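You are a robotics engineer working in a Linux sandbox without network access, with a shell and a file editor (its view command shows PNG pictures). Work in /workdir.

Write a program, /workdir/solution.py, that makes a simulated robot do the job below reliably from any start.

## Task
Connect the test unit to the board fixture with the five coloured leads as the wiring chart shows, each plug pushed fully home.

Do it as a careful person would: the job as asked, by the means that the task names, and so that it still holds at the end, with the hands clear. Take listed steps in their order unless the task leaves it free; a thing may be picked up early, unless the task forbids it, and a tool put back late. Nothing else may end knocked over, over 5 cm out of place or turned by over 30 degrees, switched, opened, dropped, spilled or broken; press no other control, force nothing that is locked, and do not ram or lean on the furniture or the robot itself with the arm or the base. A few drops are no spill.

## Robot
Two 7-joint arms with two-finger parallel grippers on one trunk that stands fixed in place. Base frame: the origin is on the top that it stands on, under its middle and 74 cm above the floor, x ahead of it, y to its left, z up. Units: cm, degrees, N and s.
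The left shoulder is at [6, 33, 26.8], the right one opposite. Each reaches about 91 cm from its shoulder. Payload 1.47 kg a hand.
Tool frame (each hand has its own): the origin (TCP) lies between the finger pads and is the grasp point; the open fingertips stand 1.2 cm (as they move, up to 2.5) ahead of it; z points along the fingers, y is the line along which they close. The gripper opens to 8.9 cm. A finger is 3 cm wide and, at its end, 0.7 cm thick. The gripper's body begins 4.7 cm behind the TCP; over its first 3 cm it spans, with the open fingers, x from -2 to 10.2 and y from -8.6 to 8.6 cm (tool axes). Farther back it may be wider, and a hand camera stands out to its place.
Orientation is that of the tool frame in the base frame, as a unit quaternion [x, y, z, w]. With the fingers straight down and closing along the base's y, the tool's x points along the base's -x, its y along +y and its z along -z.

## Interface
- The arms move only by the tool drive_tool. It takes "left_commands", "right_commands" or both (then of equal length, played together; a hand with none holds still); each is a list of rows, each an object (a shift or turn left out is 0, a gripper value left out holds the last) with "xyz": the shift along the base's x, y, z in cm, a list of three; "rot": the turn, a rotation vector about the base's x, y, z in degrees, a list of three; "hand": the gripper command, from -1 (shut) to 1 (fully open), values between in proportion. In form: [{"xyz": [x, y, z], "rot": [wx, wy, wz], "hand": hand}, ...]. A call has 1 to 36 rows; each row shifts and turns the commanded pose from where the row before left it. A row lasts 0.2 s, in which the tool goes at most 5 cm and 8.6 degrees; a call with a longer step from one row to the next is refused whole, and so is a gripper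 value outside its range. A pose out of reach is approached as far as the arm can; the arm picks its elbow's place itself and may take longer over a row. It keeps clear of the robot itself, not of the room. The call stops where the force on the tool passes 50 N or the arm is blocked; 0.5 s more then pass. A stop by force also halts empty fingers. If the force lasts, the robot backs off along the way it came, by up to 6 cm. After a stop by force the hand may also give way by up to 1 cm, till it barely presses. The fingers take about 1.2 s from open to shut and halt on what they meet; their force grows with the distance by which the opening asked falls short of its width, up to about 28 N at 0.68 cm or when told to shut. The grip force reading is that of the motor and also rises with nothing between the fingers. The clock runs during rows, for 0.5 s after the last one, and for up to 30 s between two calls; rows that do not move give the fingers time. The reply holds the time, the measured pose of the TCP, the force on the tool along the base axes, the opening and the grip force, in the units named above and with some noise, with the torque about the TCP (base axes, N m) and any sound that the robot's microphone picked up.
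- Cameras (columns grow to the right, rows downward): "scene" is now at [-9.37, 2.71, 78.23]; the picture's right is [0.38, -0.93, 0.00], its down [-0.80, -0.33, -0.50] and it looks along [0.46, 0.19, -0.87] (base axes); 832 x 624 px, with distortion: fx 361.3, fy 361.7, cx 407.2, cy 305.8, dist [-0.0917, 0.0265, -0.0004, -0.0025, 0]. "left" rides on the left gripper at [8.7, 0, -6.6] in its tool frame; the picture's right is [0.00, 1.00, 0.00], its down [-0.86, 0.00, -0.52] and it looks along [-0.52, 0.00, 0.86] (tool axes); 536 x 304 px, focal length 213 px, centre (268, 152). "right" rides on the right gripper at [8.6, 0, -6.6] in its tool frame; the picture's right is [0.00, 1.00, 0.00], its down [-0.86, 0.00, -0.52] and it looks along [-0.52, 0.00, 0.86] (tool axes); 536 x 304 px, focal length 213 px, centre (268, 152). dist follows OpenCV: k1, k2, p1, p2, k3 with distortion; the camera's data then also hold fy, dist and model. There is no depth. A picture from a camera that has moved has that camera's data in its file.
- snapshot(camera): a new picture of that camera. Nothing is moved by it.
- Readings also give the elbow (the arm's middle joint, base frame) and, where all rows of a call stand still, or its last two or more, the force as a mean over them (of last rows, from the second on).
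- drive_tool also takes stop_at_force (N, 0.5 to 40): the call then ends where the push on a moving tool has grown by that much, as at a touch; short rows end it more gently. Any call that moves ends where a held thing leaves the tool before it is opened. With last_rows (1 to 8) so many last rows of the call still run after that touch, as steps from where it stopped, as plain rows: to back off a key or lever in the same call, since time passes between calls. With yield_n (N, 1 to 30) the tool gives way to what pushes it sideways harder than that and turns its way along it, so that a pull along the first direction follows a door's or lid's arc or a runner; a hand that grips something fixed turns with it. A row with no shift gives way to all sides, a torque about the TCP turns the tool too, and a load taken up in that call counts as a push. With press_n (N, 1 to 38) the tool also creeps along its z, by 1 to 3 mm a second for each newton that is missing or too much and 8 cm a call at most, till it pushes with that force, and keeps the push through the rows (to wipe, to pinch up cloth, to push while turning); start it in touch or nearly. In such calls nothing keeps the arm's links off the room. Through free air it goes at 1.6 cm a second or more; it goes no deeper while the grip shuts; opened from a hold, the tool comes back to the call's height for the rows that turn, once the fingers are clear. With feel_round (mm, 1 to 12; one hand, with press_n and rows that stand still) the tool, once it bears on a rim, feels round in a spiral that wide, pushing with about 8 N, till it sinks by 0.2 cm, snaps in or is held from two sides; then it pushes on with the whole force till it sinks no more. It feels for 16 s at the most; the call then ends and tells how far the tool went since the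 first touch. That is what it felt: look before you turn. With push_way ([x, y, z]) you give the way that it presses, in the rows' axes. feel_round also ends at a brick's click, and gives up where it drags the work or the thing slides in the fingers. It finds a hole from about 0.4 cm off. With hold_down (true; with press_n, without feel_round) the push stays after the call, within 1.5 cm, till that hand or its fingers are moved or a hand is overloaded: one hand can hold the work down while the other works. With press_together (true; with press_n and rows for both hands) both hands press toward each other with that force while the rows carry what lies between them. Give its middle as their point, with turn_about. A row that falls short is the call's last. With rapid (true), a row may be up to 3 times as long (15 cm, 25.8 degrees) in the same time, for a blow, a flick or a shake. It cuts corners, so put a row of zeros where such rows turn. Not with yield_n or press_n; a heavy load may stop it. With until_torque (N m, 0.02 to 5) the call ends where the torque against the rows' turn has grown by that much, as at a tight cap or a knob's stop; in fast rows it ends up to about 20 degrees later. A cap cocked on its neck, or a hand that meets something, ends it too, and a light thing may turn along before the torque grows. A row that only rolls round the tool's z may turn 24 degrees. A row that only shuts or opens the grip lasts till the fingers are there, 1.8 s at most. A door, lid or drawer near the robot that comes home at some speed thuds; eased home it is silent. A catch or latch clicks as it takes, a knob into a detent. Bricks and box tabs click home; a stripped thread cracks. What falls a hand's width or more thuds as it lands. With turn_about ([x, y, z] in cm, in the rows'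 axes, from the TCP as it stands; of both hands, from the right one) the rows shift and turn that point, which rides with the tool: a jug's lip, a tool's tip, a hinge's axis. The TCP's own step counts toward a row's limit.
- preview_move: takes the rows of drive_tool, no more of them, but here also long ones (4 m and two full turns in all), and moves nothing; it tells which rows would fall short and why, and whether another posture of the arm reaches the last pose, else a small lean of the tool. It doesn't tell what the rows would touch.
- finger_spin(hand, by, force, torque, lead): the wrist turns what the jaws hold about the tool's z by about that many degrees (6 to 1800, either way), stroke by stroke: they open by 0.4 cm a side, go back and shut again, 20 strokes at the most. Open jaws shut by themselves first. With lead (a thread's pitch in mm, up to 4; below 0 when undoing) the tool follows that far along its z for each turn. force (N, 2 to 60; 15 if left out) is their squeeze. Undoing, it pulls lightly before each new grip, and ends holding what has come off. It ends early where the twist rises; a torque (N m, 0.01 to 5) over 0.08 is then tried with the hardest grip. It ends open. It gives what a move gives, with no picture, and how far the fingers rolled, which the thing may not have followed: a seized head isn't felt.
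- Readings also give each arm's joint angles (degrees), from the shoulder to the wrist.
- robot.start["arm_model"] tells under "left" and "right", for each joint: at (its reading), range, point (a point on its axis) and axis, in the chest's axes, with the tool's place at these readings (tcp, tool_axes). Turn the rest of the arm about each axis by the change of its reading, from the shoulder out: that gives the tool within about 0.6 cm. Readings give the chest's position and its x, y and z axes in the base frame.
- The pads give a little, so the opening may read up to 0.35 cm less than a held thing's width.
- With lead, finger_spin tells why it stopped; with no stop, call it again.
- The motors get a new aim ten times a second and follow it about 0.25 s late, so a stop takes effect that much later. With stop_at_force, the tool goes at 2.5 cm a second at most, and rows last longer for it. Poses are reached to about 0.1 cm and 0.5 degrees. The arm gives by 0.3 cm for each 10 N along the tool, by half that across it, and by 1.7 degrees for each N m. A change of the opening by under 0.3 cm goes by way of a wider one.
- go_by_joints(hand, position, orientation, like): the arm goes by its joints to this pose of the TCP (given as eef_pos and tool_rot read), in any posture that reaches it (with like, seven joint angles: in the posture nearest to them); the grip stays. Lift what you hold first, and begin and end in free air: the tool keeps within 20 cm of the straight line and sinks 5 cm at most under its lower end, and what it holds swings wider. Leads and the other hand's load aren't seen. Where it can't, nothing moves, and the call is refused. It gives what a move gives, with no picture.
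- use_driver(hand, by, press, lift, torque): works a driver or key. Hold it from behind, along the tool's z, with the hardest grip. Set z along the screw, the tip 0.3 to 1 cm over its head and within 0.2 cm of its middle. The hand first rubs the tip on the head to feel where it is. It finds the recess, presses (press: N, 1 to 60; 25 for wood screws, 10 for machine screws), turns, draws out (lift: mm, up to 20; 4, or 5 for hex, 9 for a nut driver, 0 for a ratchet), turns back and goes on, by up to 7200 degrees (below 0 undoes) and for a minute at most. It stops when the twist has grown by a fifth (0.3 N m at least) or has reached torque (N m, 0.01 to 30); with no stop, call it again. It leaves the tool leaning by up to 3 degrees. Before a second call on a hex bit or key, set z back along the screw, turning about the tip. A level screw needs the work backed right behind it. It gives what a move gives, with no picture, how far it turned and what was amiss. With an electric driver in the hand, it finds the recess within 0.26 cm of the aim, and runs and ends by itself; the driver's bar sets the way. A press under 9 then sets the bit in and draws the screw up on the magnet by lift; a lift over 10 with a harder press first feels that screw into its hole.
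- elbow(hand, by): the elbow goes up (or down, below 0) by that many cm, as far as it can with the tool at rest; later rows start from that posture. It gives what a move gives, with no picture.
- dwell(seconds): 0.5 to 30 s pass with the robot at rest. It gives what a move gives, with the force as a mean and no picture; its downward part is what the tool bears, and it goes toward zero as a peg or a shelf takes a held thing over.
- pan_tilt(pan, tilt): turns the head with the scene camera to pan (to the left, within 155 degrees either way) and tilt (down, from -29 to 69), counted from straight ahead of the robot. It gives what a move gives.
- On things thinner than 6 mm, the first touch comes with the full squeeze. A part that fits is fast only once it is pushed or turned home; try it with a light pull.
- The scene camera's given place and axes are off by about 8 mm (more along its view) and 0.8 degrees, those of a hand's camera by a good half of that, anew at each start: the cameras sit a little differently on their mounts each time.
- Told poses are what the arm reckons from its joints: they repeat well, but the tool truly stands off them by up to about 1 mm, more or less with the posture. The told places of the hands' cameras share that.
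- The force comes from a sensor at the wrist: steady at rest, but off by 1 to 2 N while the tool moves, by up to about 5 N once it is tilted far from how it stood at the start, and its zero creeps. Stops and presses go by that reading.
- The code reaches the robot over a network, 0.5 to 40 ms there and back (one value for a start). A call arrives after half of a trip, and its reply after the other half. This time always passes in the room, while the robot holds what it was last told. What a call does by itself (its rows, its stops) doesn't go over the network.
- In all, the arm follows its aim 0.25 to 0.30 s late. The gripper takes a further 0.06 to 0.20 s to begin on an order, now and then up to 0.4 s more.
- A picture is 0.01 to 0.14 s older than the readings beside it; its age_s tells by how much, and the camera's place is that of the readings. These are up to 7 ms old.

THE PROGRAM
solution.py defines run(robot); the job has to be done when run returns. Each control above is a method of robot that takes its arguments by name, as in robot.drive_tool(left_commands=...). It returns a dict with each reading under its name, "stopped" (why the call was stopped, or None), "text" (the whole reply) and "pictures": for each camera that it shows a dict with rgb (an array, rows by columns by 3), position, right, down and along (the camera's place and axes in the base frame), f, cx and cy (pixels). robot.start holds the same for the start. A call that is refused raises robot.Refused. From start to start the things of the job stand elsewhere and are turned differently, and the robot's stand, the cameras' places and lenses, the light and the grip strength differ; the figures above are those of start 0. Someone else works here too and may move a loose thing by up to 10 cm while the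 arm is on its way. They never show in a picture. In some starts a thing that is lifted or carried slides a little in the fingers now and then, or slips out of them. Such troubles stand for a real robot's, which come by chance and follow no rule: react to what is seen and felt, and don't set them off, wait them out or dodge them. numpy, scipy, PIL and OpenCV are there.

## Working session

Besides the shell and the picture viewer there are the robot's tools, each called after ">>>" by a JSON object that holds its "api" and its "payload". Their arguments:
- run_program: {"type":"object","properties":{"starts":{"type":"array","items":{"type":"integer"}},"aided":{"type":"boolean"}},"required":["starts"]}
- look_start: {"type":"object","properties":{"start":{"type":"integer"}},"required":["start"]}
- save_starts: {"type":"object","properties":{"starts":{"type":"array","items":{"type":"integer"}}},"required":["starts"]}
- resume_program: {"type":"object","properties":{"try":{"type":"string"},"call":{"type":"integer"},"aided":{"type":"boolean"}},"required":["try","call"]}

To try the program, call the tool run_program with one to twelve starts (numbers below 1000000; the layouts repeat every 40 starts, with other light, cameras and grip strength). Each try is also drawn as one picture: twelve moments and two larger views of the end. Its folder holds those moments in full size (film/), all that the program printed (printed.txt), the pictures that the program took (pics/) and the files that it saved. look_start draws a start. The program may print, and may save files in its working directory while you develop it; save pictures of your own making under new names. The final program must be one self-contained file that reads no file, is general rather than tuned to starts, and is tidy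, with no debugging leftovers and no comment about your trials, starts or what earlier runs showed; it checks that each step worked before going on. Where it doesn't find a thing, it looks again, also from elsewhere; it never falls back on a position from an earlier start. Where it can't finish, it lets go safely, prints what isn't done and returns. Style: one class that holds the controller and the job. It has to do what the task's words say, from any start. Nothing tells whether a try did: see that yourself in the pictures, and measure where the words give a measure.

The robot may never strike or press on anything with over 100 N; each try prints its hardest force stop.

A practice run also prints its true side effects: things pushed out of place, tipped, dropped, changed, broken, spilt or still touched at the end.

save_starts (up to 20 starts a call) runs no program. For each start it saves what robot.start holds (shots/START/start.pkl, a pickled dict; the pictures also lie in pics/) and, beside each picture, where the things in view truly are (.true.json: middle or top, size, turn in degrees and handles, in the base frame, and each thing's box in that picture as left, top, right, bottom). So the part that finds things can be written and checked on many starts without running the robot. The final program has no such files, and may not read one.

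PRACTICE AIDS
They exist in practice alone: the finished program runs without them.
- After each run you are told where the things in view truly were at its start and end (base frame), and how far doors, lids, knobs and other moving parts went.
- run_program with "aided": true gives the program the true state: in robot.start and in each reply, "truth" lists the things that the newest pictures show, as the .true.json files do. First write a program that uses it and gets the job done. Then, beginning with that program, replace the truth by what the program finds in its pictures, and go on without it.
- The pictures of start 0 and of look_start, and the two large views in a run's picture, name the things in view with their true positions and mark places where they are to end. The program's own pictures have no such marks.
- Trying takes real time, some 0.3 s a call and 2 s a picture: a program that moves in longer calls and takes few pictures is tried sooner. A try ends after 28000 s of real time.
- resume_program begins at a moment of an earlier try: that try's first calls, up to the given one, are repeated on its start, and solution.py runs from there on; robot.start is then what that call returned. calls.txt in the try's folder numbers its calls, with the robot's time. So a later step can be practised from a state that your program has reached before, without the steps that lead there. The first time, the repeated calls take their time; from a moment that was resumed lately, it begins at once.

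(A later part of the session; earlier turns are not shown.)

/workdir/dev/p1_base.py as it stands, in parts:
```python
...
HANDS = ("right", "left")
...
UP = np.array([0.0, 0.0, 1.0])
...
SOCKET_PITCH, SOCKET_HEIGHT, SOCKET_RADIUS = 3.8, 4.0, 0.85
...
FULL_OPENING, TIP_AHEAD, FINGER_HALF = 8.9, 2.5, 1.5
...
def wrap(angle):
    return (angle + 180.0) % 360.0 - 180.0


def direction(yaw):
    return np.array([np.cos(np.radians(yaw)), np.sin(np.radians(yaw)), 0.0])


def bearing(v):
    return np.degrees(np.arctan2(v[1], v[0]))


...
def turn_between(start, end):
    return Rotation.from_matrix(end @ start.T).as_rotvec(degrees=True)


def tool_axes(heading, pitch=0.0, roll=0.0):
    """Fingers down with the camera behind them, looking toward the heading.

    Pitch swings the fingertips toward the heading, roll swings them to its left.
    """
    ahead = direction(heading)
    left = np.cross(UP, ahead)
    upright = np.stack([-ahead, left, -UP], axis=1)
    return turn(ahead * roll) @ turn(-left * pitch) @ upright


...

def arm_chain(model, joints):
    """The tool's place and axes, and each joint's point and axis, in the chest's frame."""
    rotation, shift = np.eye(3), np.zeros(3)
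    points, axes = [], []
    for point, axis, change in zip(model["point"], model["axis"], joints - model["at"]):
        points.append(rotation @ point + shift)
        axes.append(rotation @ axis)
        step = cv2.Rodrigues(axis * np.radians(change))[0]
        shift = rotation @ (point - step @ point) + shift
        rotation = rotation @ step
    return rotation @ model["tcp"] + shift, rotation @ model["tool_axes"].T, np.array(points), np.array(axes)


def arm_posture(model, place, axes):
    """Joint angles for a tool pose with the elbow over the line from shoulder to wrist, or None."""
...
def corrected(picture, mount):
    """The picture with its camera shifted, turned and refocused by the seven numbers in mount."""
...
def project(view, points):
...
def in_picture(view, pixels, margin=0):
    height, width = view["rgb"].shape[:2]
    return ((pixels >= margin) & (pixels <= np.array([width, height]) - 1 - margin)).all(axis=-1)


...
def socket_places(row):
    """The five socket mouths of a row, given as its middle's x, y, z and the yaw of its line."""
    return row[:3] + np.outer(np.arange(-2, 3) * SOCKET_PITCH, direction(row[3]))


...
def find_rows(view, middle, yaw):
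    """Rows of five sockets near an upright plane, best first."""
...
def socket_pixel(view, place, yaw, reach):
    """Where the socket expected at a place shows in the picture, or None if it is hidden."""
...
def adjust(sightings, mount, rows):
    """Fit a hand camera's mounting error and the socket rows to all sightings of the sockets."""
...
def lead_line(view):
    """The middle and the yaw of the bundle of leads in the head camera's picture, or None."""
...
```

```bash
cd /workdir; python3 - <<'E'
s=open('dev/p1_base.py').read()
a=s.index('def tool_axes'); b=s.index('def arm_chain')
s=s[:a]+'''def tool_axes(pose):
    """The tool's axes for a pose (x, y, z, heading, pitch, roll).

    The fingers point down and the camera, behind them, looks toward the heading.
    Pitch swings the fingertips toward the heading, roll swings them to its left.
    """
    heading, pitch, roll = pose[3:]
    return Rotation.from_euler("ZXY", [heading, roll, -pitch], degrees=True).as_matrix() * [-1, 1, -1]


def tool_pose(place, axes, near_heading):
    heading, roll, pitch = Rotation.from_matrix(axes * [-1, 1, -1]).as_euler("ZXY", degrees=True)
    return np.r_[place, near_heading + wrap(heading - near_heading), -pitch, roll]


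'''+s[b:]
open('dev/p1_base.py','w').write(s)
E
cat > dev/p5_class.py <<'E'


class LeadJob:
    """Finds the sockets, reads the chart, and plugs in the leads one end at a time."""

    def __init__(self, robot):
        self.robot = robot
        self.state = robot.start
        self.model = {hand: {key: np.array(value, float) for key, value in robot.start["arm_model"][hand].items()}
                      for hand in HANDS}
        self.chest = np.array(robot.start["chest position"])
        self.aim = {}
        for hand in HANDS:
            self.take_aim(hand)
        self.mount = {hand: np.zeros(7) for hand in HANDS}
        self.sightings = {hand: [] for hand in HANDS}
        self.rows = {}
        self.origin, self.yaw = np.zeros(3), 0.0

    # ------------------------------------------------------------ frames

    def world(self, u, n, z):
        return self.origin + u * direction(self.yaw) + n * direction(self.yaw - 90) + z * UP

    def bench(self, points):
        return (points - self.origin) @ np.stack([direction(self.yaw), direction(self.yaw - 90), UP], axis=1)

    def facing(self, u, n, z, swing=0.0, pitch=0.0):
        """A tool pose, given in bench coordinates, that looks at the socket faces."""
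        return np.r_[self.world(u, n, z), self.yaw + 90 + swing, pitch, 0.0]

    def home(self, hand):
        return self.facing(-19 if hand == "right" else 19, 21.5, 24)

    # ------------------------------------------------------------ motion

    def tool(self, hand):
        return np.array(self.state[hand + "_eef_pos"]), Rotation.from_quat(self.state[hand + "_tool_rot"]).as_matrix()

    def take_aim(self, hand):
        """Take the measured pose for the commanded one, its heading wound as the wrist joint is."""
        place, axes = self.tool(hand)
        wrist = self.state[hand + "_joint angles"][6] * np.sign(self.model[hand]["axis"][0][2])
        self.aim[hand] = tool_pose(place, axes, self.neutral_heading(hand, place) - wrist)

    def neutral_heading(self, hand, place):
        return bearing(place - self.chest - self.model[hand]["point"][0]) + 180

    def posture(self, hand, pose):
        return arm_posture(self.model[hand], pose[:3] - self.chest, tool_axes(pose))

    def move(self, hand, *poses, opening=None, step=4.5, rest=1, **options):
        """Drive through the poses in straight lines. True if the tool was not stopped and arrived."""
        rows, last = [], self.aim[hand]
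        for pose in poses:
            pose = np.array(pose, float)
            neutral = self.neutral_heading(hand, pose[:3])
            pose[3] = neutral + wrap(pose[3] - neutral)
            change = pose - last
            count = int(np.ceil(max(np.linalg.norm(change[:3]) / step, np.linalg.norm(change[3:]) / 8, 1e-6)))
            for between in np.linspace(last, pose, count + 1)[1:]:
                rows.append({"xyz": (between - last)[:3].tolist(),
                             "rot": turn_between(tool_axes(last), tool_axes(between)).tolist()})
                last = between
        if opening is not None:
            rows[0]["hand"] = 2 * opening / FULL_OPENING - 1
        rows += [{}] * rest
        for first in range(0, len(rows), 36):
            self.state = self.robot.drive_tool(**{hand + "_commands": rows[first:first + 36]}, **options)
            if self.state["stopped"]:
                break
        arrived = not self.state["stopped"] and np.linalg.norm(self.tool(hand)[0] - last[:3]) < 0.7
        if arrived:
            self.aim[hand] = last
        else:
            self.take_aim(hand)
        return arrived

    def settle(self, hand, pose):
        """Go to a pose in free air and bring the arm into its plain posture there."""
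        joints = self.posture(hand, pose)
        if joints is not None:
            try:
                self.state = self.robot.go_by_joints(
                    hand=hand, position=pose[:3].tolist(), like=joints.tolist(),
                    orientation=Rotation.from_matrix(tool_axes(pose)).as_quat().tolist())
                self.take_aim(hand)
            except self.robot.Refused:
                pass
        return np.linalg.norm(self.aim[hand][:3] - pose[:3]) < 0.5 or self.move(hand, pose)

    def look(self, camera):
        picture = self.robot.snapshot(camera=camera)["pictures"][camera]
        return corrected(picture, self.mount.get(camera, np.zeros(7)))

    # ------------------------------------------------------------ finding the boxes

    def find_bench(self):
        """Place the bench frame roughly, from the bundle of leads that lies along the boxes."""
        line = lead_line(corrected(self.robot.start["pictures"]["scene"], np.zeros(7)))
        for pan, tilt in ((0, 60), (30, 55), (-30, 55), (10, 45)):
            if line is not None:
                break
            self.state = self.robot.pan_tilt(pan=pan, tilt=tilt)
            line = lead_line(self.look("scene"))
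        if line is None:
            raise RuntimeError("the leads are nowhere to be seen")
        self.yaw = line[1]
        self.origin = line[0] - 17 * direction(self.yaw - 90)

    def find_boxes(self):
        """Look for the two rows of sockets and lay the bench frame through them."""
        for u, n, z, swing in ((-8, 24, 28, 0), (-8, 16, 28, 0), (-12, 30, 30, 0), (-20, 22, 30, -25), (-4, 22, 22, 15)):
            self.settle("right", self.facing(u, n, z, swing, 12))
            view = self.look("right")
            for guess in (0, -6, 6):
                rows = find_rows(view, self.world(0, guess, SOCKET_HEIGHT), self.yaw)[:2]
                if len(rows) == 2:
                    rows.sort(key=lambda row: self.bench(row[:3])[0])
                    self.rows = {hand: np.array(rows) for hand in HANDS}
                    self.lay_frame(rows)
                    return
        raise RuntimeError("the sockets are nowhere to be seen")

    def lay_frame(self, rows):
        self.origin = (rows[0][:3] + rows[1][:3]) / 2 * [1, 1, 0]
        self.yaw = bearing(rows[1][:3] - rows[0][:3])

    def sight_sockets(self, hand, view, reach):
        """Note where the sockets show in a picture and refit the hand's camera to all such notes."""
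        seen = []
        for box, row in enumerate(self.rows[hand]):
            for socket, place in enumerate(socket_places(row)):
                if np.linalg.norm(place - view["at"]) < 50 and in_picture(view, project(view, place), 10):
                    pixel = socket_pixel(view, place, row[3], reach)
                    if pixel is not None:
                        seen.append((box, socket, pixel))
        if len(seen) < 2:
            return 0
        self.sightings[hand].append((view["told"], *(np.array(column) for column in zip(*seen))))
        self.mount[hand], self.rows[hand], self.scatter = adjust(self.sightings[hand], self.mount[hand], self.rows[hand])
        return len(seen)

    def calibrate(self, hand):
        """View the nearer box's sockets from several sides. Returns the pictures."""
        box = HANDS.index(hand)
        middle = self.bench(self.rows[hand][box][:3])[0]
        inward = 1 if hand == "right" else -1
        views = [self.look(hand)]
        self.sight_sockets(hand, views[0], 1.6)
        for u, n, z, swing, pitch in ((0, 7, 14, 0, 20), (-4, 5, 14, -35 * inward, 15), (6, 5, 14, 35 * inward, 15),
                                      (0, 4, 12, 0, 0)):
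            if self.move(hand, self.facing(middle + inward * u, n, z, swing, pitch), rest=2):
                views.append(self.look(hand))
                self.sight_sockets(hand, views[-1], 1.4)
        self.move(hand, self.home(hand))
        return views

    def survey(self):
        self.find_bench()
        self.find_boxes()
        self.move("right", self.home("right"))
        high = self.aim["left"].copy()
        high[2] = max(high[2], 42)
        self.move("left", high)
        self.settle("left", self.home("left") + [0, 0, 16, 0, 0, 0])
        self.move("left", self.home("left"), rest=2)
        views = {"right": self.calibrate("right")}
        self.rows["left"] = self.rows["right"].copy()
        views["left"] = self.calibrate("left")
        self.lay_frame([self.rows["right"][0], self.rows["left"][1]])
        return views
E
cat > dev/hooks.py <<'E'


# ---- dev hooks
import pickle as _pk, time as _time, traceback as _tb
def _instrument(job):
    mv=job.move
    def move(hand,*poses,**kw):
        ok=mv(hand,*poses,**kw); s=job.state
        p,R=job.tool(hand); e=p-np.array(poses[-1])[:3]
        snd=[x for x in s['text'].split('\n') if 'heard' in x]
        print(f"  [{s['t']:.1f}] {hand[0]} ->{np.round(job.bench(p),2)} h{wrap(job.aim[hand][3]-job.yaw-90):.0f} e{np.round(e,2)} F{s.get(hand+'_mean force',s[hand+'_wrist_force'])} o{s[hand+'_opening']} q{np.round(s[hand+'_joint angles']).astype(int)} {'' if ok else 'NOT-ARRIVED'} {(s['stopped'] or '')[:90]} {snd or ''}")
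        return ok
    job.move=move
    job._views=[]
    lk=job.look
    def look(c):
        v=lk(c); job._views.append(dict(cam=c,told=v['told'],t=job.state['t'],tool=job.tool(c) if c in HANDS else None,opening=job.state.get(c+'_opening'),mount=job.mount.get(c),tag=_tb.extract_stack()[-2].name))
        return v
    job.look=look
def _dump(job):
    vs=[]
    for v in job._views:
        t=dict(v['told']); t['png']=cv2.imencode('.png',t.pop('rgb'))[1]; vs.append(dict(v,told=t))
    keep={k:getattr(job,k,None) for k in ('mount','rows','origin','yaw','model','chest','wiring','plugged')}
    _pk.dump(dict(keep,views=vs),open('dump.pkl','wb'))
E
cat > dev/run_survey.py <<'E'
def run(robot):
    job=LeadJob(robot); _instrument(job)
    try:
        job.survey()
        for h in HANDS: print(h,job.mount[h].round(2),job.rows[h].round(2).tolist(),[len(s[1]) for s in job.sightings[h]])
        print('frame',job.origin.round(2),round(job.yaw,2),job.scatter)
        job.move('left',job.facing(33,6,22,-10,40),rest=2); job.look('left')
        job.move('left',job.home('left'),rest=2); job.look('left'); job.look('right'); job.look('scene')
    finally:
        _dump(job)
E
cat dev/p1_base.py dev/p5_class.py dev/hooks.py dev/run_survey.py > solution.py; python3 -c "import solution"
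```

```text
(no output)
```

>>> {"api": "run_program", "payload": {"starts": [0,5,10]}}

```text
start 0: the program ran to its end; ended at 40 s after 32 calls; force stops 0; side effects: none; picture: runs/007_start0/film.png
truly, at the start (base frame, cm): yellow test lead middle [55.5, 23.8, 0.4]; yellow plug middle [41.7, 4.3, 0.7], turned 128.0 degrees; yellow plug middle [68.1, 44.3, 0.7], turned 60.0 degrees; red test lead middle [45.9, 12.0, 0.3]; red plug middle [30.0, -6.1, 0.7], turned 46.0 degrees; red plug middle [62.2, 29.8, 0.7], turned 31.0 degrees; green test lead middle [28.2, 21.0, 0.3]; green plug middle [9.6, 5.5, 0.7], turned 41.0 degrees; green plug middle [47.1, 36.0, 0.7], turned 33.0 degrees; black test lead middle [40.4, 33.0, 0.4]; black plug middle [25.4, 14.3, 0.7], turned 61.0 degrees; black plug middle [57.3, 50.2, 0.7], turned 39.0 degrees; blue test lead middle [37.9, 11.0, 0.3]; blue plug middle [23.1, -8.2, 0.7], turned 25.0 degrees; blue plug middle [52.7, 30.2, 0.7], turned 55.0 degrees
truly, at the end (base frame, cm): yellow test lead middle [55.5, 23.8, 0.4]; yellow plug middle [41.7, 4.3, 0.7], turned 128.0 degrees; yellow plug middle [68.1, 44.3, 0.7], turned 60.0 degrees; red test lead middle [45.9, 12.0, 0.3]; red plug middle [30.0, -6.1, 0.7], turned 46.0 degrees; red plug middle [62.2, 29.8, 0.7], turned 31.0 degrees; green test lead middle [28.2, 21.0, 0.3]; green plug middle [9.6, 5.5, 0.7], turned 41.0 degrees; green plug middle [47.1, 36.0, 0.7], turned 33.0 degrees; black test lead middle [40.4, 33.0, 0.4]; black plug middle [25.4, 14.3, 0.7], turned 61.0 degrees; black plug middle [57.3, 50.2, 0.7], turned 39.0 degrees; blue test lead middle [37.9, 11.0, 0.3]; blue plug middle [23.1, -8.2, 0.7], turned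 25.0 degrees; blue plug middle [52.7, 30.2, 0.7], turned 55.0 degrees
  [6.6] r ->[-19.03  21.53  23.99] h0 e[-0.   -0.04 -0.01] F[0.0, 0.1, 0.3] o8.89 q[ 48  -5   0 121   0  64  93]   
  [7.7] l ->[11.43 -3.34 42.01] h-135 e[-0.07  0.05  0.01] F[0.0, 0.2, -0.1] o8.89 q[-49 -27  27 107  12  97 157]   
  [14.0] l ->[18.96 21.51 24.02] h0 e[-0.02 -0.03  0.02] F[0.27, -0.03, -0.47] o8.89 q[  4  19   2  90  -1  71 -38]   
  [16.1] r ->[-12.66   7.06  13.92] h0 e[ 0.04 -0.05 -0.08] F[0.37, 0.75, -0.05] o8.89 q[ 50  16   7 114  24  48  86]   
  [18.1] r ->[-16.65   5.02  14.01] h-35 e[ 0.02 -0.01  0.01] F[0.14, 0.04, 0.23] o8.89 q[ 60   6   5 129  15  33 133]   
  [20.9] r ->[-6.63  5.12 13.98] h35 e[ 0.1  -0.06 -0.02] F[0.24, 0.35, 0.09] o8.89 q[49 34 12 85  8 67 66]   
  [22.9] r ->[-12.64   4.08  11.97] h0 e[ 0.07 -0.04 -0.03] F[0.16, 0.08, 0.04] o8.89 q[ 64  21   3 108  -1  50 112]   
  [24.7] r ->[-19.08  21.58  23.99] h0 e[-0.   -0.11 -0.01] F[0.1, 0.3, 0.0] o8.89 q[ 52  -5  -4 121   0  64  93]   
  [26.8] l ->[12.98  6.95 14.01] h0 e[-0.04  0.03  0.01] F[-0.46, 0.71, -0.03] o8.89 q[  6   9   0 120 -14  67 -32]   
  [28.8] l ->[16.93  5.   14.01] h35 e[-0.05 -0.04  0.01] F[0.18, 0.54, 0.02] o8.89 q[  1  11  -5 117  -3  67 -12]   
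  [31.6] l ->[ 6.99  4.97 13.99] h-35 e[-0.03  0.02 -0.01] F[-0.49, 0.35, 0.19] o8.89 q[  9  -8   3 141 -17  54 -58]   
  [33.6] l ->[13.03  3.88 12.03] h0 e[-0.06  0.11  0.03] F[0.09, 0.08, -0.12] o8.89 q[  2  -4  -5 140  -1  43 -48]   
  [35.5] l ->[18.94 21.47 23.99] h0 e[-0.06 -0.02 -0.01] F[-0.3, -0.1, -0.1] o8.89 q[  6  19   0  90   0  71 -39]   
right [-0.31  0.29  0.81 -0.02 -0.4   0.11  0.02] [[25.37, 20.43, 4.01, 44.86], [43.06, 38.12, 3.95, 44.92]] [6, 7, 8, 6, 5]
left [ 0.03  0.52 -0.01 -0.11 -0.16  0.26 -0.02] [[25.47, 20.46, 4.01, 44.88], [43.14, 38.12, 3.99, 44.98]] [6, 8, 7, 6, 5]
frame [34.25 29.28  0.  ] 44.87 0.057507356234893336
  [37.6] l ->[32.99  5.93 22.06] h-10 e[-0.05  0.04  0.06] F[-0.7, 1.76, 0.58] o8.89 q[  6  40 -13  67 -26  95 -58]   
  [39.8] l ->[18.97 21.45 24.08] h0 e[-0.06  0.02  0.08] F[0.0, -0.45, -0.03] o8.89 q[  7  19  -2  90   1  71 -40]

start 5: the program ran to its end; ended at 40 s after 32 calls; force stops 0; side effects: none; picture: runs/007_start5/film.png
truly, at the start (base frame, cm): yellow test lead middle [46.7, 7.7, 0.3]; yellow plug middle [30.3, -10.0, 0.7], turned 90.0 degrees; yellow plug middle [63.1, 25.5, 0.7], turned 31.0 degrees; red test lead middle [39.9, 6.9, 0.3]; red plug middle [22.8, -10.2, 0.7], turned 40.0 degrees; red plug middle [57.1, 23.9, 0.7], turned 5.0 degrees; green test lead middle [39.7, 17.2, 0.3]; green plug middle [24.0, -1.2, 0.7], turned 37.0 degrees; green plug middle [55.4, 35.6, 0.7], turned 48.0 degrees; black test lead middle [22.7, 7.3, 0.4]; black plug middle [9.6, -13.0, 0.7], turned 167.0 degrees; black plug middle [34.8, 28.3, 0.7], turned 63.0 degrees; blue test lead middle [31.1, 21.6, 0.3]; blue plug middle [13.6, 4.9, 0.7], turned 11.0 degrees; blue plug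 middle [48.4, 38.5, 0.7], turned 10.0 degrees
truly, at the end (base frame, cm): yellow test lead middle [46.7, 7.7, 0.3]; yellow plug middle [30.3, -10.0, 0.7], turned 90.0 degrees; yellow plug middle [63.1, 25.5, 0.7], turned 31.0 degrees; red test lead middle [39.9, 6.9, 0.3]; red plug middle [22.8, -10.2, 0.7], turned 40.0 degrees; red plug middle [57.1, 23.9, 0.7], turned 5.0 degrees; green test lead middle [39.7, 17.2, 0.3]; green plug middle [24.0, -1.2, 0.7], turned 37.0 degrees; green plug middle [55.4, 35.6, 0.7], turned 48.0 degrees; black test lead middle [22.7, 7.3, 0.4]; black plug middle [9.6, -13.0, 0.7], turned 167.0 degrees; black plug middle [34.8, 28.3, 0.7], turned 63.0 degrees; blue test lead middle [31.1, 21.6, 0.3]; blue plug middle [13.6, 4.9, 0.7], turned 11.0 degrees; blue plug middle [48.4, 38.5, 0.7], turned 10.0 degrees
  [6.9] r ->[-19.04  21.52  23.94] h0 e[-0.01 -0.05 -0.06] F[-0.3, -0.5, -0.4] o8.88 q[ 36 -24  11 138   5  66  88]   
  [8.3] l ->[11.34  0.59 42.02] h-136 e[-0.06 -0.01  0.02] F[0.1, 0.0, 0.1] o8.88 q[  40  -35  -21  114  -12   99 -159]   
  [13.4] l ->[19.   21.51 24.01] h0 e[ 0.01 -0.01  0.01] F[0.47, 0.1, -0.25] o8.88 q[ 14   8   0 106   0  67 -30]   
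  [15.5] r ->[-12.5    6.96  13.92] h0 e[-0.02  0.04 -0.08] F[0.16, 0.94, -0.48] o8.88 q[ 44   0  16 135  28  43  84]   
  [17.6] r ->[-16.44   4.96  13.95] h-35 e[ 0.02  0.08 -0.05] F[0.0, -0.29, -0.4] o8.88 q[ 45 -10  25 147  23  32 131]   
  [20.4] r ->[-6.53  5.03 13.98] h35 e[ 0.01 -0.03 -0.02] F[0.15, -0.09, -0.23] o8.88 q[ 42  17  21 111   9  57  66]   
  [22.5] r ->[-12.48   4.04  11.94] h0 e[ 0.05 -0.01 -0.06] F[0.04, -0.13, -0.21] o8.88 q[ 52   7  19 128  -4  45 118]   
  [24.4] r ->[-19.02  21.51  23.93] h0 e[-0.   -0.02 -0.07] F[0.2, -0.3, -0.2] o8.88 q[ 44 -24   4 138   1  65  92]   
  [26.4] l ->[12.71  7.   14.04] h0 e[0.01 0.01 0.04] F[-0.32, 0.37, -0.1] o8.88 q[ 16  -1   1 132 -10  67 -22]   
  [28.5] l ->[16.69  4.96 14.01] h35 e[-0.04  0.02  0.01] F[0.02, -0.05, 0.23] o8.88 q[  9  -2  -4 132  -2  65  -4]   
  [31.4] l ->[ 6.71  4.93 14.06] h-35 e[-0.05  0.05  0.06] F[0.27, 0.18, 0.22] o8.88 q[ 22 -17   4 149 -13  58 -46]   
  [33.5] l ->[12.73  3.94 12.02] h0 e[-0.03  0.06  0.02] F[0.31, 0.16, -0.03] o8.88 q[ 13 -17  -5 154  -2  43 -34]   
  [35.5] l ->[19.06 21.47 24.05] h0 e[0.02 0.06 0.05] F[-0.1, 0.4, 0.2] o8.88 q[ 16   8  -2 105   0  67 -31]   
right [-0.17  0.21  0.14  0.08  0.01  0.46 -0.  ] [[18.36, 13.33, 3.99, 44.95], [36.05, 31.02, 3.96, 44.93]] [6, 7, 8, 6, 5]
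left [-0.24 -0.22 -0.76 -0.08 -0.   -0.15 -0.04] [[18.43, 13.45, 4.04, 44.95], [36.08, 31.11, 3.97, 44.95]] [7, 8, 8, 7, 7]
frame [27.22 22.22  0.  ] 45.1 0.06807256932945904
  [37.7] l ->[33.07  5.92 22.09] h-10 e[-0.    0.11  0.09] F[0.16, 1.08, 0.35] o8.88 q[ 12  25  -9  90 -27  92 -47]   
  [40.0] l ->[19.03 21.44 24.01] h0 e[-0.02  0.07  0.01] F[0.43, -0.37, 0.35] o8.88 q[ 14   8   0 105   0  67 -31]

start 10: the program ran to its end; ended at 38 s after 32 calls; force stops 0; side effects: none; picture: runs/007_start10/film.png
truly, at the start (base frame, cm): yellow test lead middle [36.0, -4.6, 0.3]; yellow plug middle [19.6, -22.4, 0.7], turned 90.0 degrees; yellow plug middle [52.3, 13.3, 0.7], turned 31.0 degrees; red test lead middle [28.4, -3.2, 0.3]; red plug middle [11.7, -20.7, 0.7], turned 41.0 degrees; red plug middle [45.1, 14.3, 0.7], turned 6.0 degrees; green test lead middle [35.3, 11.2, 0.3]; green plug middle [18.3, -6.1, 0.7], turned 33.0 degrees; green plug middle [52.2, 28.5, 0.7], turned 44.0 degrees; black test lead middle [21.4, 3.6, 0.3]; black plug middle [2.2, -11.1, 0.7], turned 19.0 degrees; black plug middle [40.5, 18.4, 0.7], turned 43.0 degrees; blue test lead middle [27.2, 12.2, 0.3]; blue plug middle [9.3, -4.1, 0.7], turned 15.0 degrees; blue plug middle [45.1, 28.5, 0.7], turned 45.0 degrees; wiring chart middle [43.4, 64.0, 13.3], turned 31.0 degrees
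truly, at the end (base frame, cm): yellow test lead middle [36.0, -4.6, 0.3]; yellow plug middle [19.6, -22.4, 0.7], turned 90.0 degrees; yellow plug middle [52.3, 13.3, 0.7], turned 31.0 degrees; red test lead middle [28.4, -3.2, 0.3]; red plug middle [11.7, -20.7, 0.7], turned 41.0 degrees; red plug middle [45.1, 14.3, 0.7], turned 6.0 degrees; green test lead middle [35.3, 11.2, 0.3]; green plug middle [18.3, -6.1, 0.7], turned 33.0 degrees; green plug middle [52.2, 28.5, 0.7], turned 44.0 degrees; black test lead middle [21.4, 3.6, 0.3]; black plug middle [2.2, -11.1, 0.7], turned 19.0 degrees; black plug middle [40.5, 18.4, 0.7], turned 43.0 degrees; blue test lead middle [27.2, 12.2, 0.3]; blue plug middle [9.3, -4.1, 0.7], turned 15.0 degrees; blue plug middle [45.1, 28.5, 0.7], turned 45.0 degrees
  [6.4] r ->[-19.09  21.53  23.9 ] h0 e[-0.04 -0.08 -0.1 ] F[0.1, 0.3, 0.1] o8.87 q[ 37 -34  12 145   7  69  90]   
  [7.7] l ->[ 35.4  -33.86  42.02] h-135 e[-0.06  0.    0.02] F[0.1, 0.0, 0.2] o8.87 q[-90 -14  24  98   6  94 113]   
  [12.9] l ->[19.01 21.45 23.93] h0 e[-0.03  0.05 -0.07] F[0.28, -0.1, -0.5] o8.87 q[ 11   3   8 111  -1  66 -26]   
  [14.9] r ->[-12.65   7.01  13.95] h0 e[-0.04 -0.06 -0.05] F[0.37, 1.01, -0.31] o8.87 q[ 46  -8  17 144  33  42  85]   
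  [16.9] r ->[-16.64   5.06  13.94] h-35 e[ 0.   -0.08 -0.06] F[0.11, 0.35, -0.2] o8.87 q[ 45 -20  30 154  30  33 131]   
  [19.7] r ->[-6.6   5.04 14.  ] h35 e[ 0.02 -0.04  0.  ] F[0.29, 0.47, -0.04] o8.87 q[ 42  10  22 121  13  54  67]   
  [21.6] r ->[-12.67   4.02  11.95] h0 e[-0.04 -0.07 -0.05] F[-0.06, 0.02, 0.04] o8.87 q[ 49   0  25 136   0  44 120]   
  [23.4] r ->[-19.06  21.54  23.96] h0 e[-0.01 -0.07 -0.04] F[0.0, 0.1, 0.0] o8.87 q[ 44 -34   6 146   4  68  93]   
  [25.4] l ->[12.16  6.91 13.98] h0 e[-0.02  0.11 -0.02] F[-0.26, 0.18, -1.06] o8.87 q[ 13  -6  10 137  -7  67 -19]   
  [27.4] l ->[16.1   4.97 13.94] h35 e[-0.02  0.03 -0.06] F[0.33, -0.41, -0.29] o8.87 q[  6  -8   4 139   0  63   0]   
  [30.2] l ->[ 6.14  4.96 13.91] h-35 e[ 0.    0.05 -0.09] F[-0.39, 0.24, -0.39] o8.87 q[ 22 -21  12 152  -8  59 -43]   
  [32.2] l ->[12.11  3.93 12.  ] h0 e[-0.04  0.06  0.  ] F[0.11, 0.09, 0.04] o8.87 q[ 13 -24   2 159   2  44 -32]   
  [33.9] l ->[19.06 21.48 23.97] h0 e[ 0.02  0.06 -0.03] F[0.0, 0.3, -0.5] o8.87 q[ 14   3   5 111   0  66 -27]   
right [ 0.11  0.08  0.13  0.42  0.11 -0.36  0.11] [[14.72, 9.86, 3.97, 44.97], [32.41, 27.57, 3.93, 44.89]] [7, 7, 8, 6, 6]
left [ 0.49 -0.07 -0.25 -0.3  -0.11 -0.12 -0.06] [[14.82, 9.88, 4.0, 44.87], [32.51, 27.52, 3.98, 44.9]] [6, 8, 9, 6, 7]
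frame [23.61 18.69  0.  ] 44.79 0.07687425169864072
  [36.1] l ->[33.04  6.03 22.01] h-10 e[0.05 0.01 0.01] F[-0.02, 0.95, -1.35] o8.87 q[ 10  18  -1  98 -27  93 -41]   
  [38.2] l ->[18.96 21.49 23.94] h0 e[-0.04 -0.02 -0.06] F[0.0, -0.59, 0.18] o8.87 q[ 14   3   6 111   0  66 -26]
```

```bash
cd /workdir; ls -d runs/*; d=$(ls -d runs/* | tail -1); ls $d; cat $d/printed.txt
```

```text
runs/002_start1
runs/004_start5
runs/005_start5
runs/006_start5
runs/007_start0
runs/007_start10
runs/007_start5
calls.txt
dump.pkl
film
film.png
pics
printed.txt
solution.py
  [6.9] r ->[-19.04  21.52  23.94] h0 e[-0.01 -0.05 -0.06] F[-0.3, -0.5, -0.4] o8.88 q[ 36 -24  11 138   5  66  88]   
  [8.3] l ->[11.34  0.59 42.02] h-136 e[-0.06 -0.01  0.02] F[0.1, 0.0, 0.1] o8.88 q[  40  -35  -21  114  -12   99 -159]   
  [13.4] l ->[19.   21.51 24.01] h0 e[ 0.01 -0.01  0.01] F[0.47, 0.1, -0.25] o8.88 q[ 14   8   0 106   0  67 -30]   
  [15.5] r ->[-12.5    6.96  13.92] h0 e[-0.02  0.04 -0.08] F[0.16, 0.94, -0.48] o8.88 q[ 44   0  16 135  28  43  84]   
  [17.6] r ->[-16.44   4.96  13.95] h-35 e[ 0.02  0.08 -0.05] F[0.0, -0.29, -0.4] o8.88 q[ 45 -10  25 147  23  32 131]   
  [20.4] r ->[-6.53  5.03 13.98] h35 e[ 0.01 -0.03 -0.02] F[0.15, -0.09, -0.23] o8.88 q[ 42  17  21 111   9  57  66]   
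  [22.5] r ->[-12.48   4.04  11.94] h0 e[ 0.05 -0.01 -0.06] F[0.04, -0.13, -0.21] o8.88 q[ 52   7  19 128  -4  45 118]   
  [24.4] r ->[-19.02  21.51  23.93] h0 e[-0.   -0.02 -0.07] F[0.2, -0.3, -0.2] o8.88 q[ 44 -24   4 138   1  65  92]   
  [26.4] l ->[12.71  7.   14.04] h0 e[0.01 0.01 0.04] F[-0.32, 0.37, -0.1] o8.88 q[ 16  -1   1 132 -10  67 -22]   
  [28.5] l ->[16.69  4.96 14.01] h35 e[-0.04  0.02  0.01] F[0.02, -0.05, 0.23] o8.88 q[  9  -2  -4 132  -2  65  -4]   
  [31.4] l ->[ 6.71  4.93 14.06] h-35 e[-0.05  0.05  0.06] F[0.27, 0.18, 0.22] o8.88 q[ 22 -17   4 149 -13  58 -46]   
  [33.5] l ->[12.73  3.94 12.02] h0 e[-0.03  0.06  0.02] F[0.31, 0.16, -0.03] o8.88 q[ 13 -17  -5 154  -2  43 -34]   
  [35.5] l ->[19.06 21.47 24.05] h0 e[0.02 0.06 0.05] F[-0.1, 0.4, 0.2] o8.88 q[ 16   8  -2 105   0  67 -31]   
right [-0.17  0.21  0.14  0.08  0.01  0.46 -0.  ] [[18.36, 13.33, 3.99, 44.95], [36.05, 31.02, 3.96, 44.93]] [6, 7, 8, 6, 5]
left [-0.24 -0.22 -0.76 -0.08 -0.   -0.15 -0.04] [[18.43, 13.45, 4.04, 44.95], [36.08, 31.11, 3.97, 44.95]] [7, 8, 8, 7, 7]
frame [27.22 22.22  0.  ] 45.1 0.06807256932945904
  [37.7] l ->[33.07  5.92 22.09] h-10 e[-0.    0.11  0.09] F[0.16, 1.08, 0.35] o8.88 q[ 12  25  -9  90 -27  92 -47]   
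  [40.0] l ->[19.03 21.44 24.01] h0 e[-0.02  0.07  0.01] F[0.43, -0.37, 0.35] o8.88 q[ 14   8   0 105   0  67 -31]   
```

```bash
cd /workdir; python3 - <<'E'
s=open('dev/hooks.py').read()
s=s.replace("def _instrument(job):","_log=open('log.txt','w',buffering=1) if __name__!='solution_check' else None\nimport builtins as _b\ndef print(*a,**k): _b.print(*a,file=_log,**k)\ndef _instrument(job):")
open('dev/hooks.py','w').write(s)
E
cat dev/p1_base.py dev/p5_class.py dev/hooks.py dev/run_survey.py > solution.py
```

```text
(no output)
```

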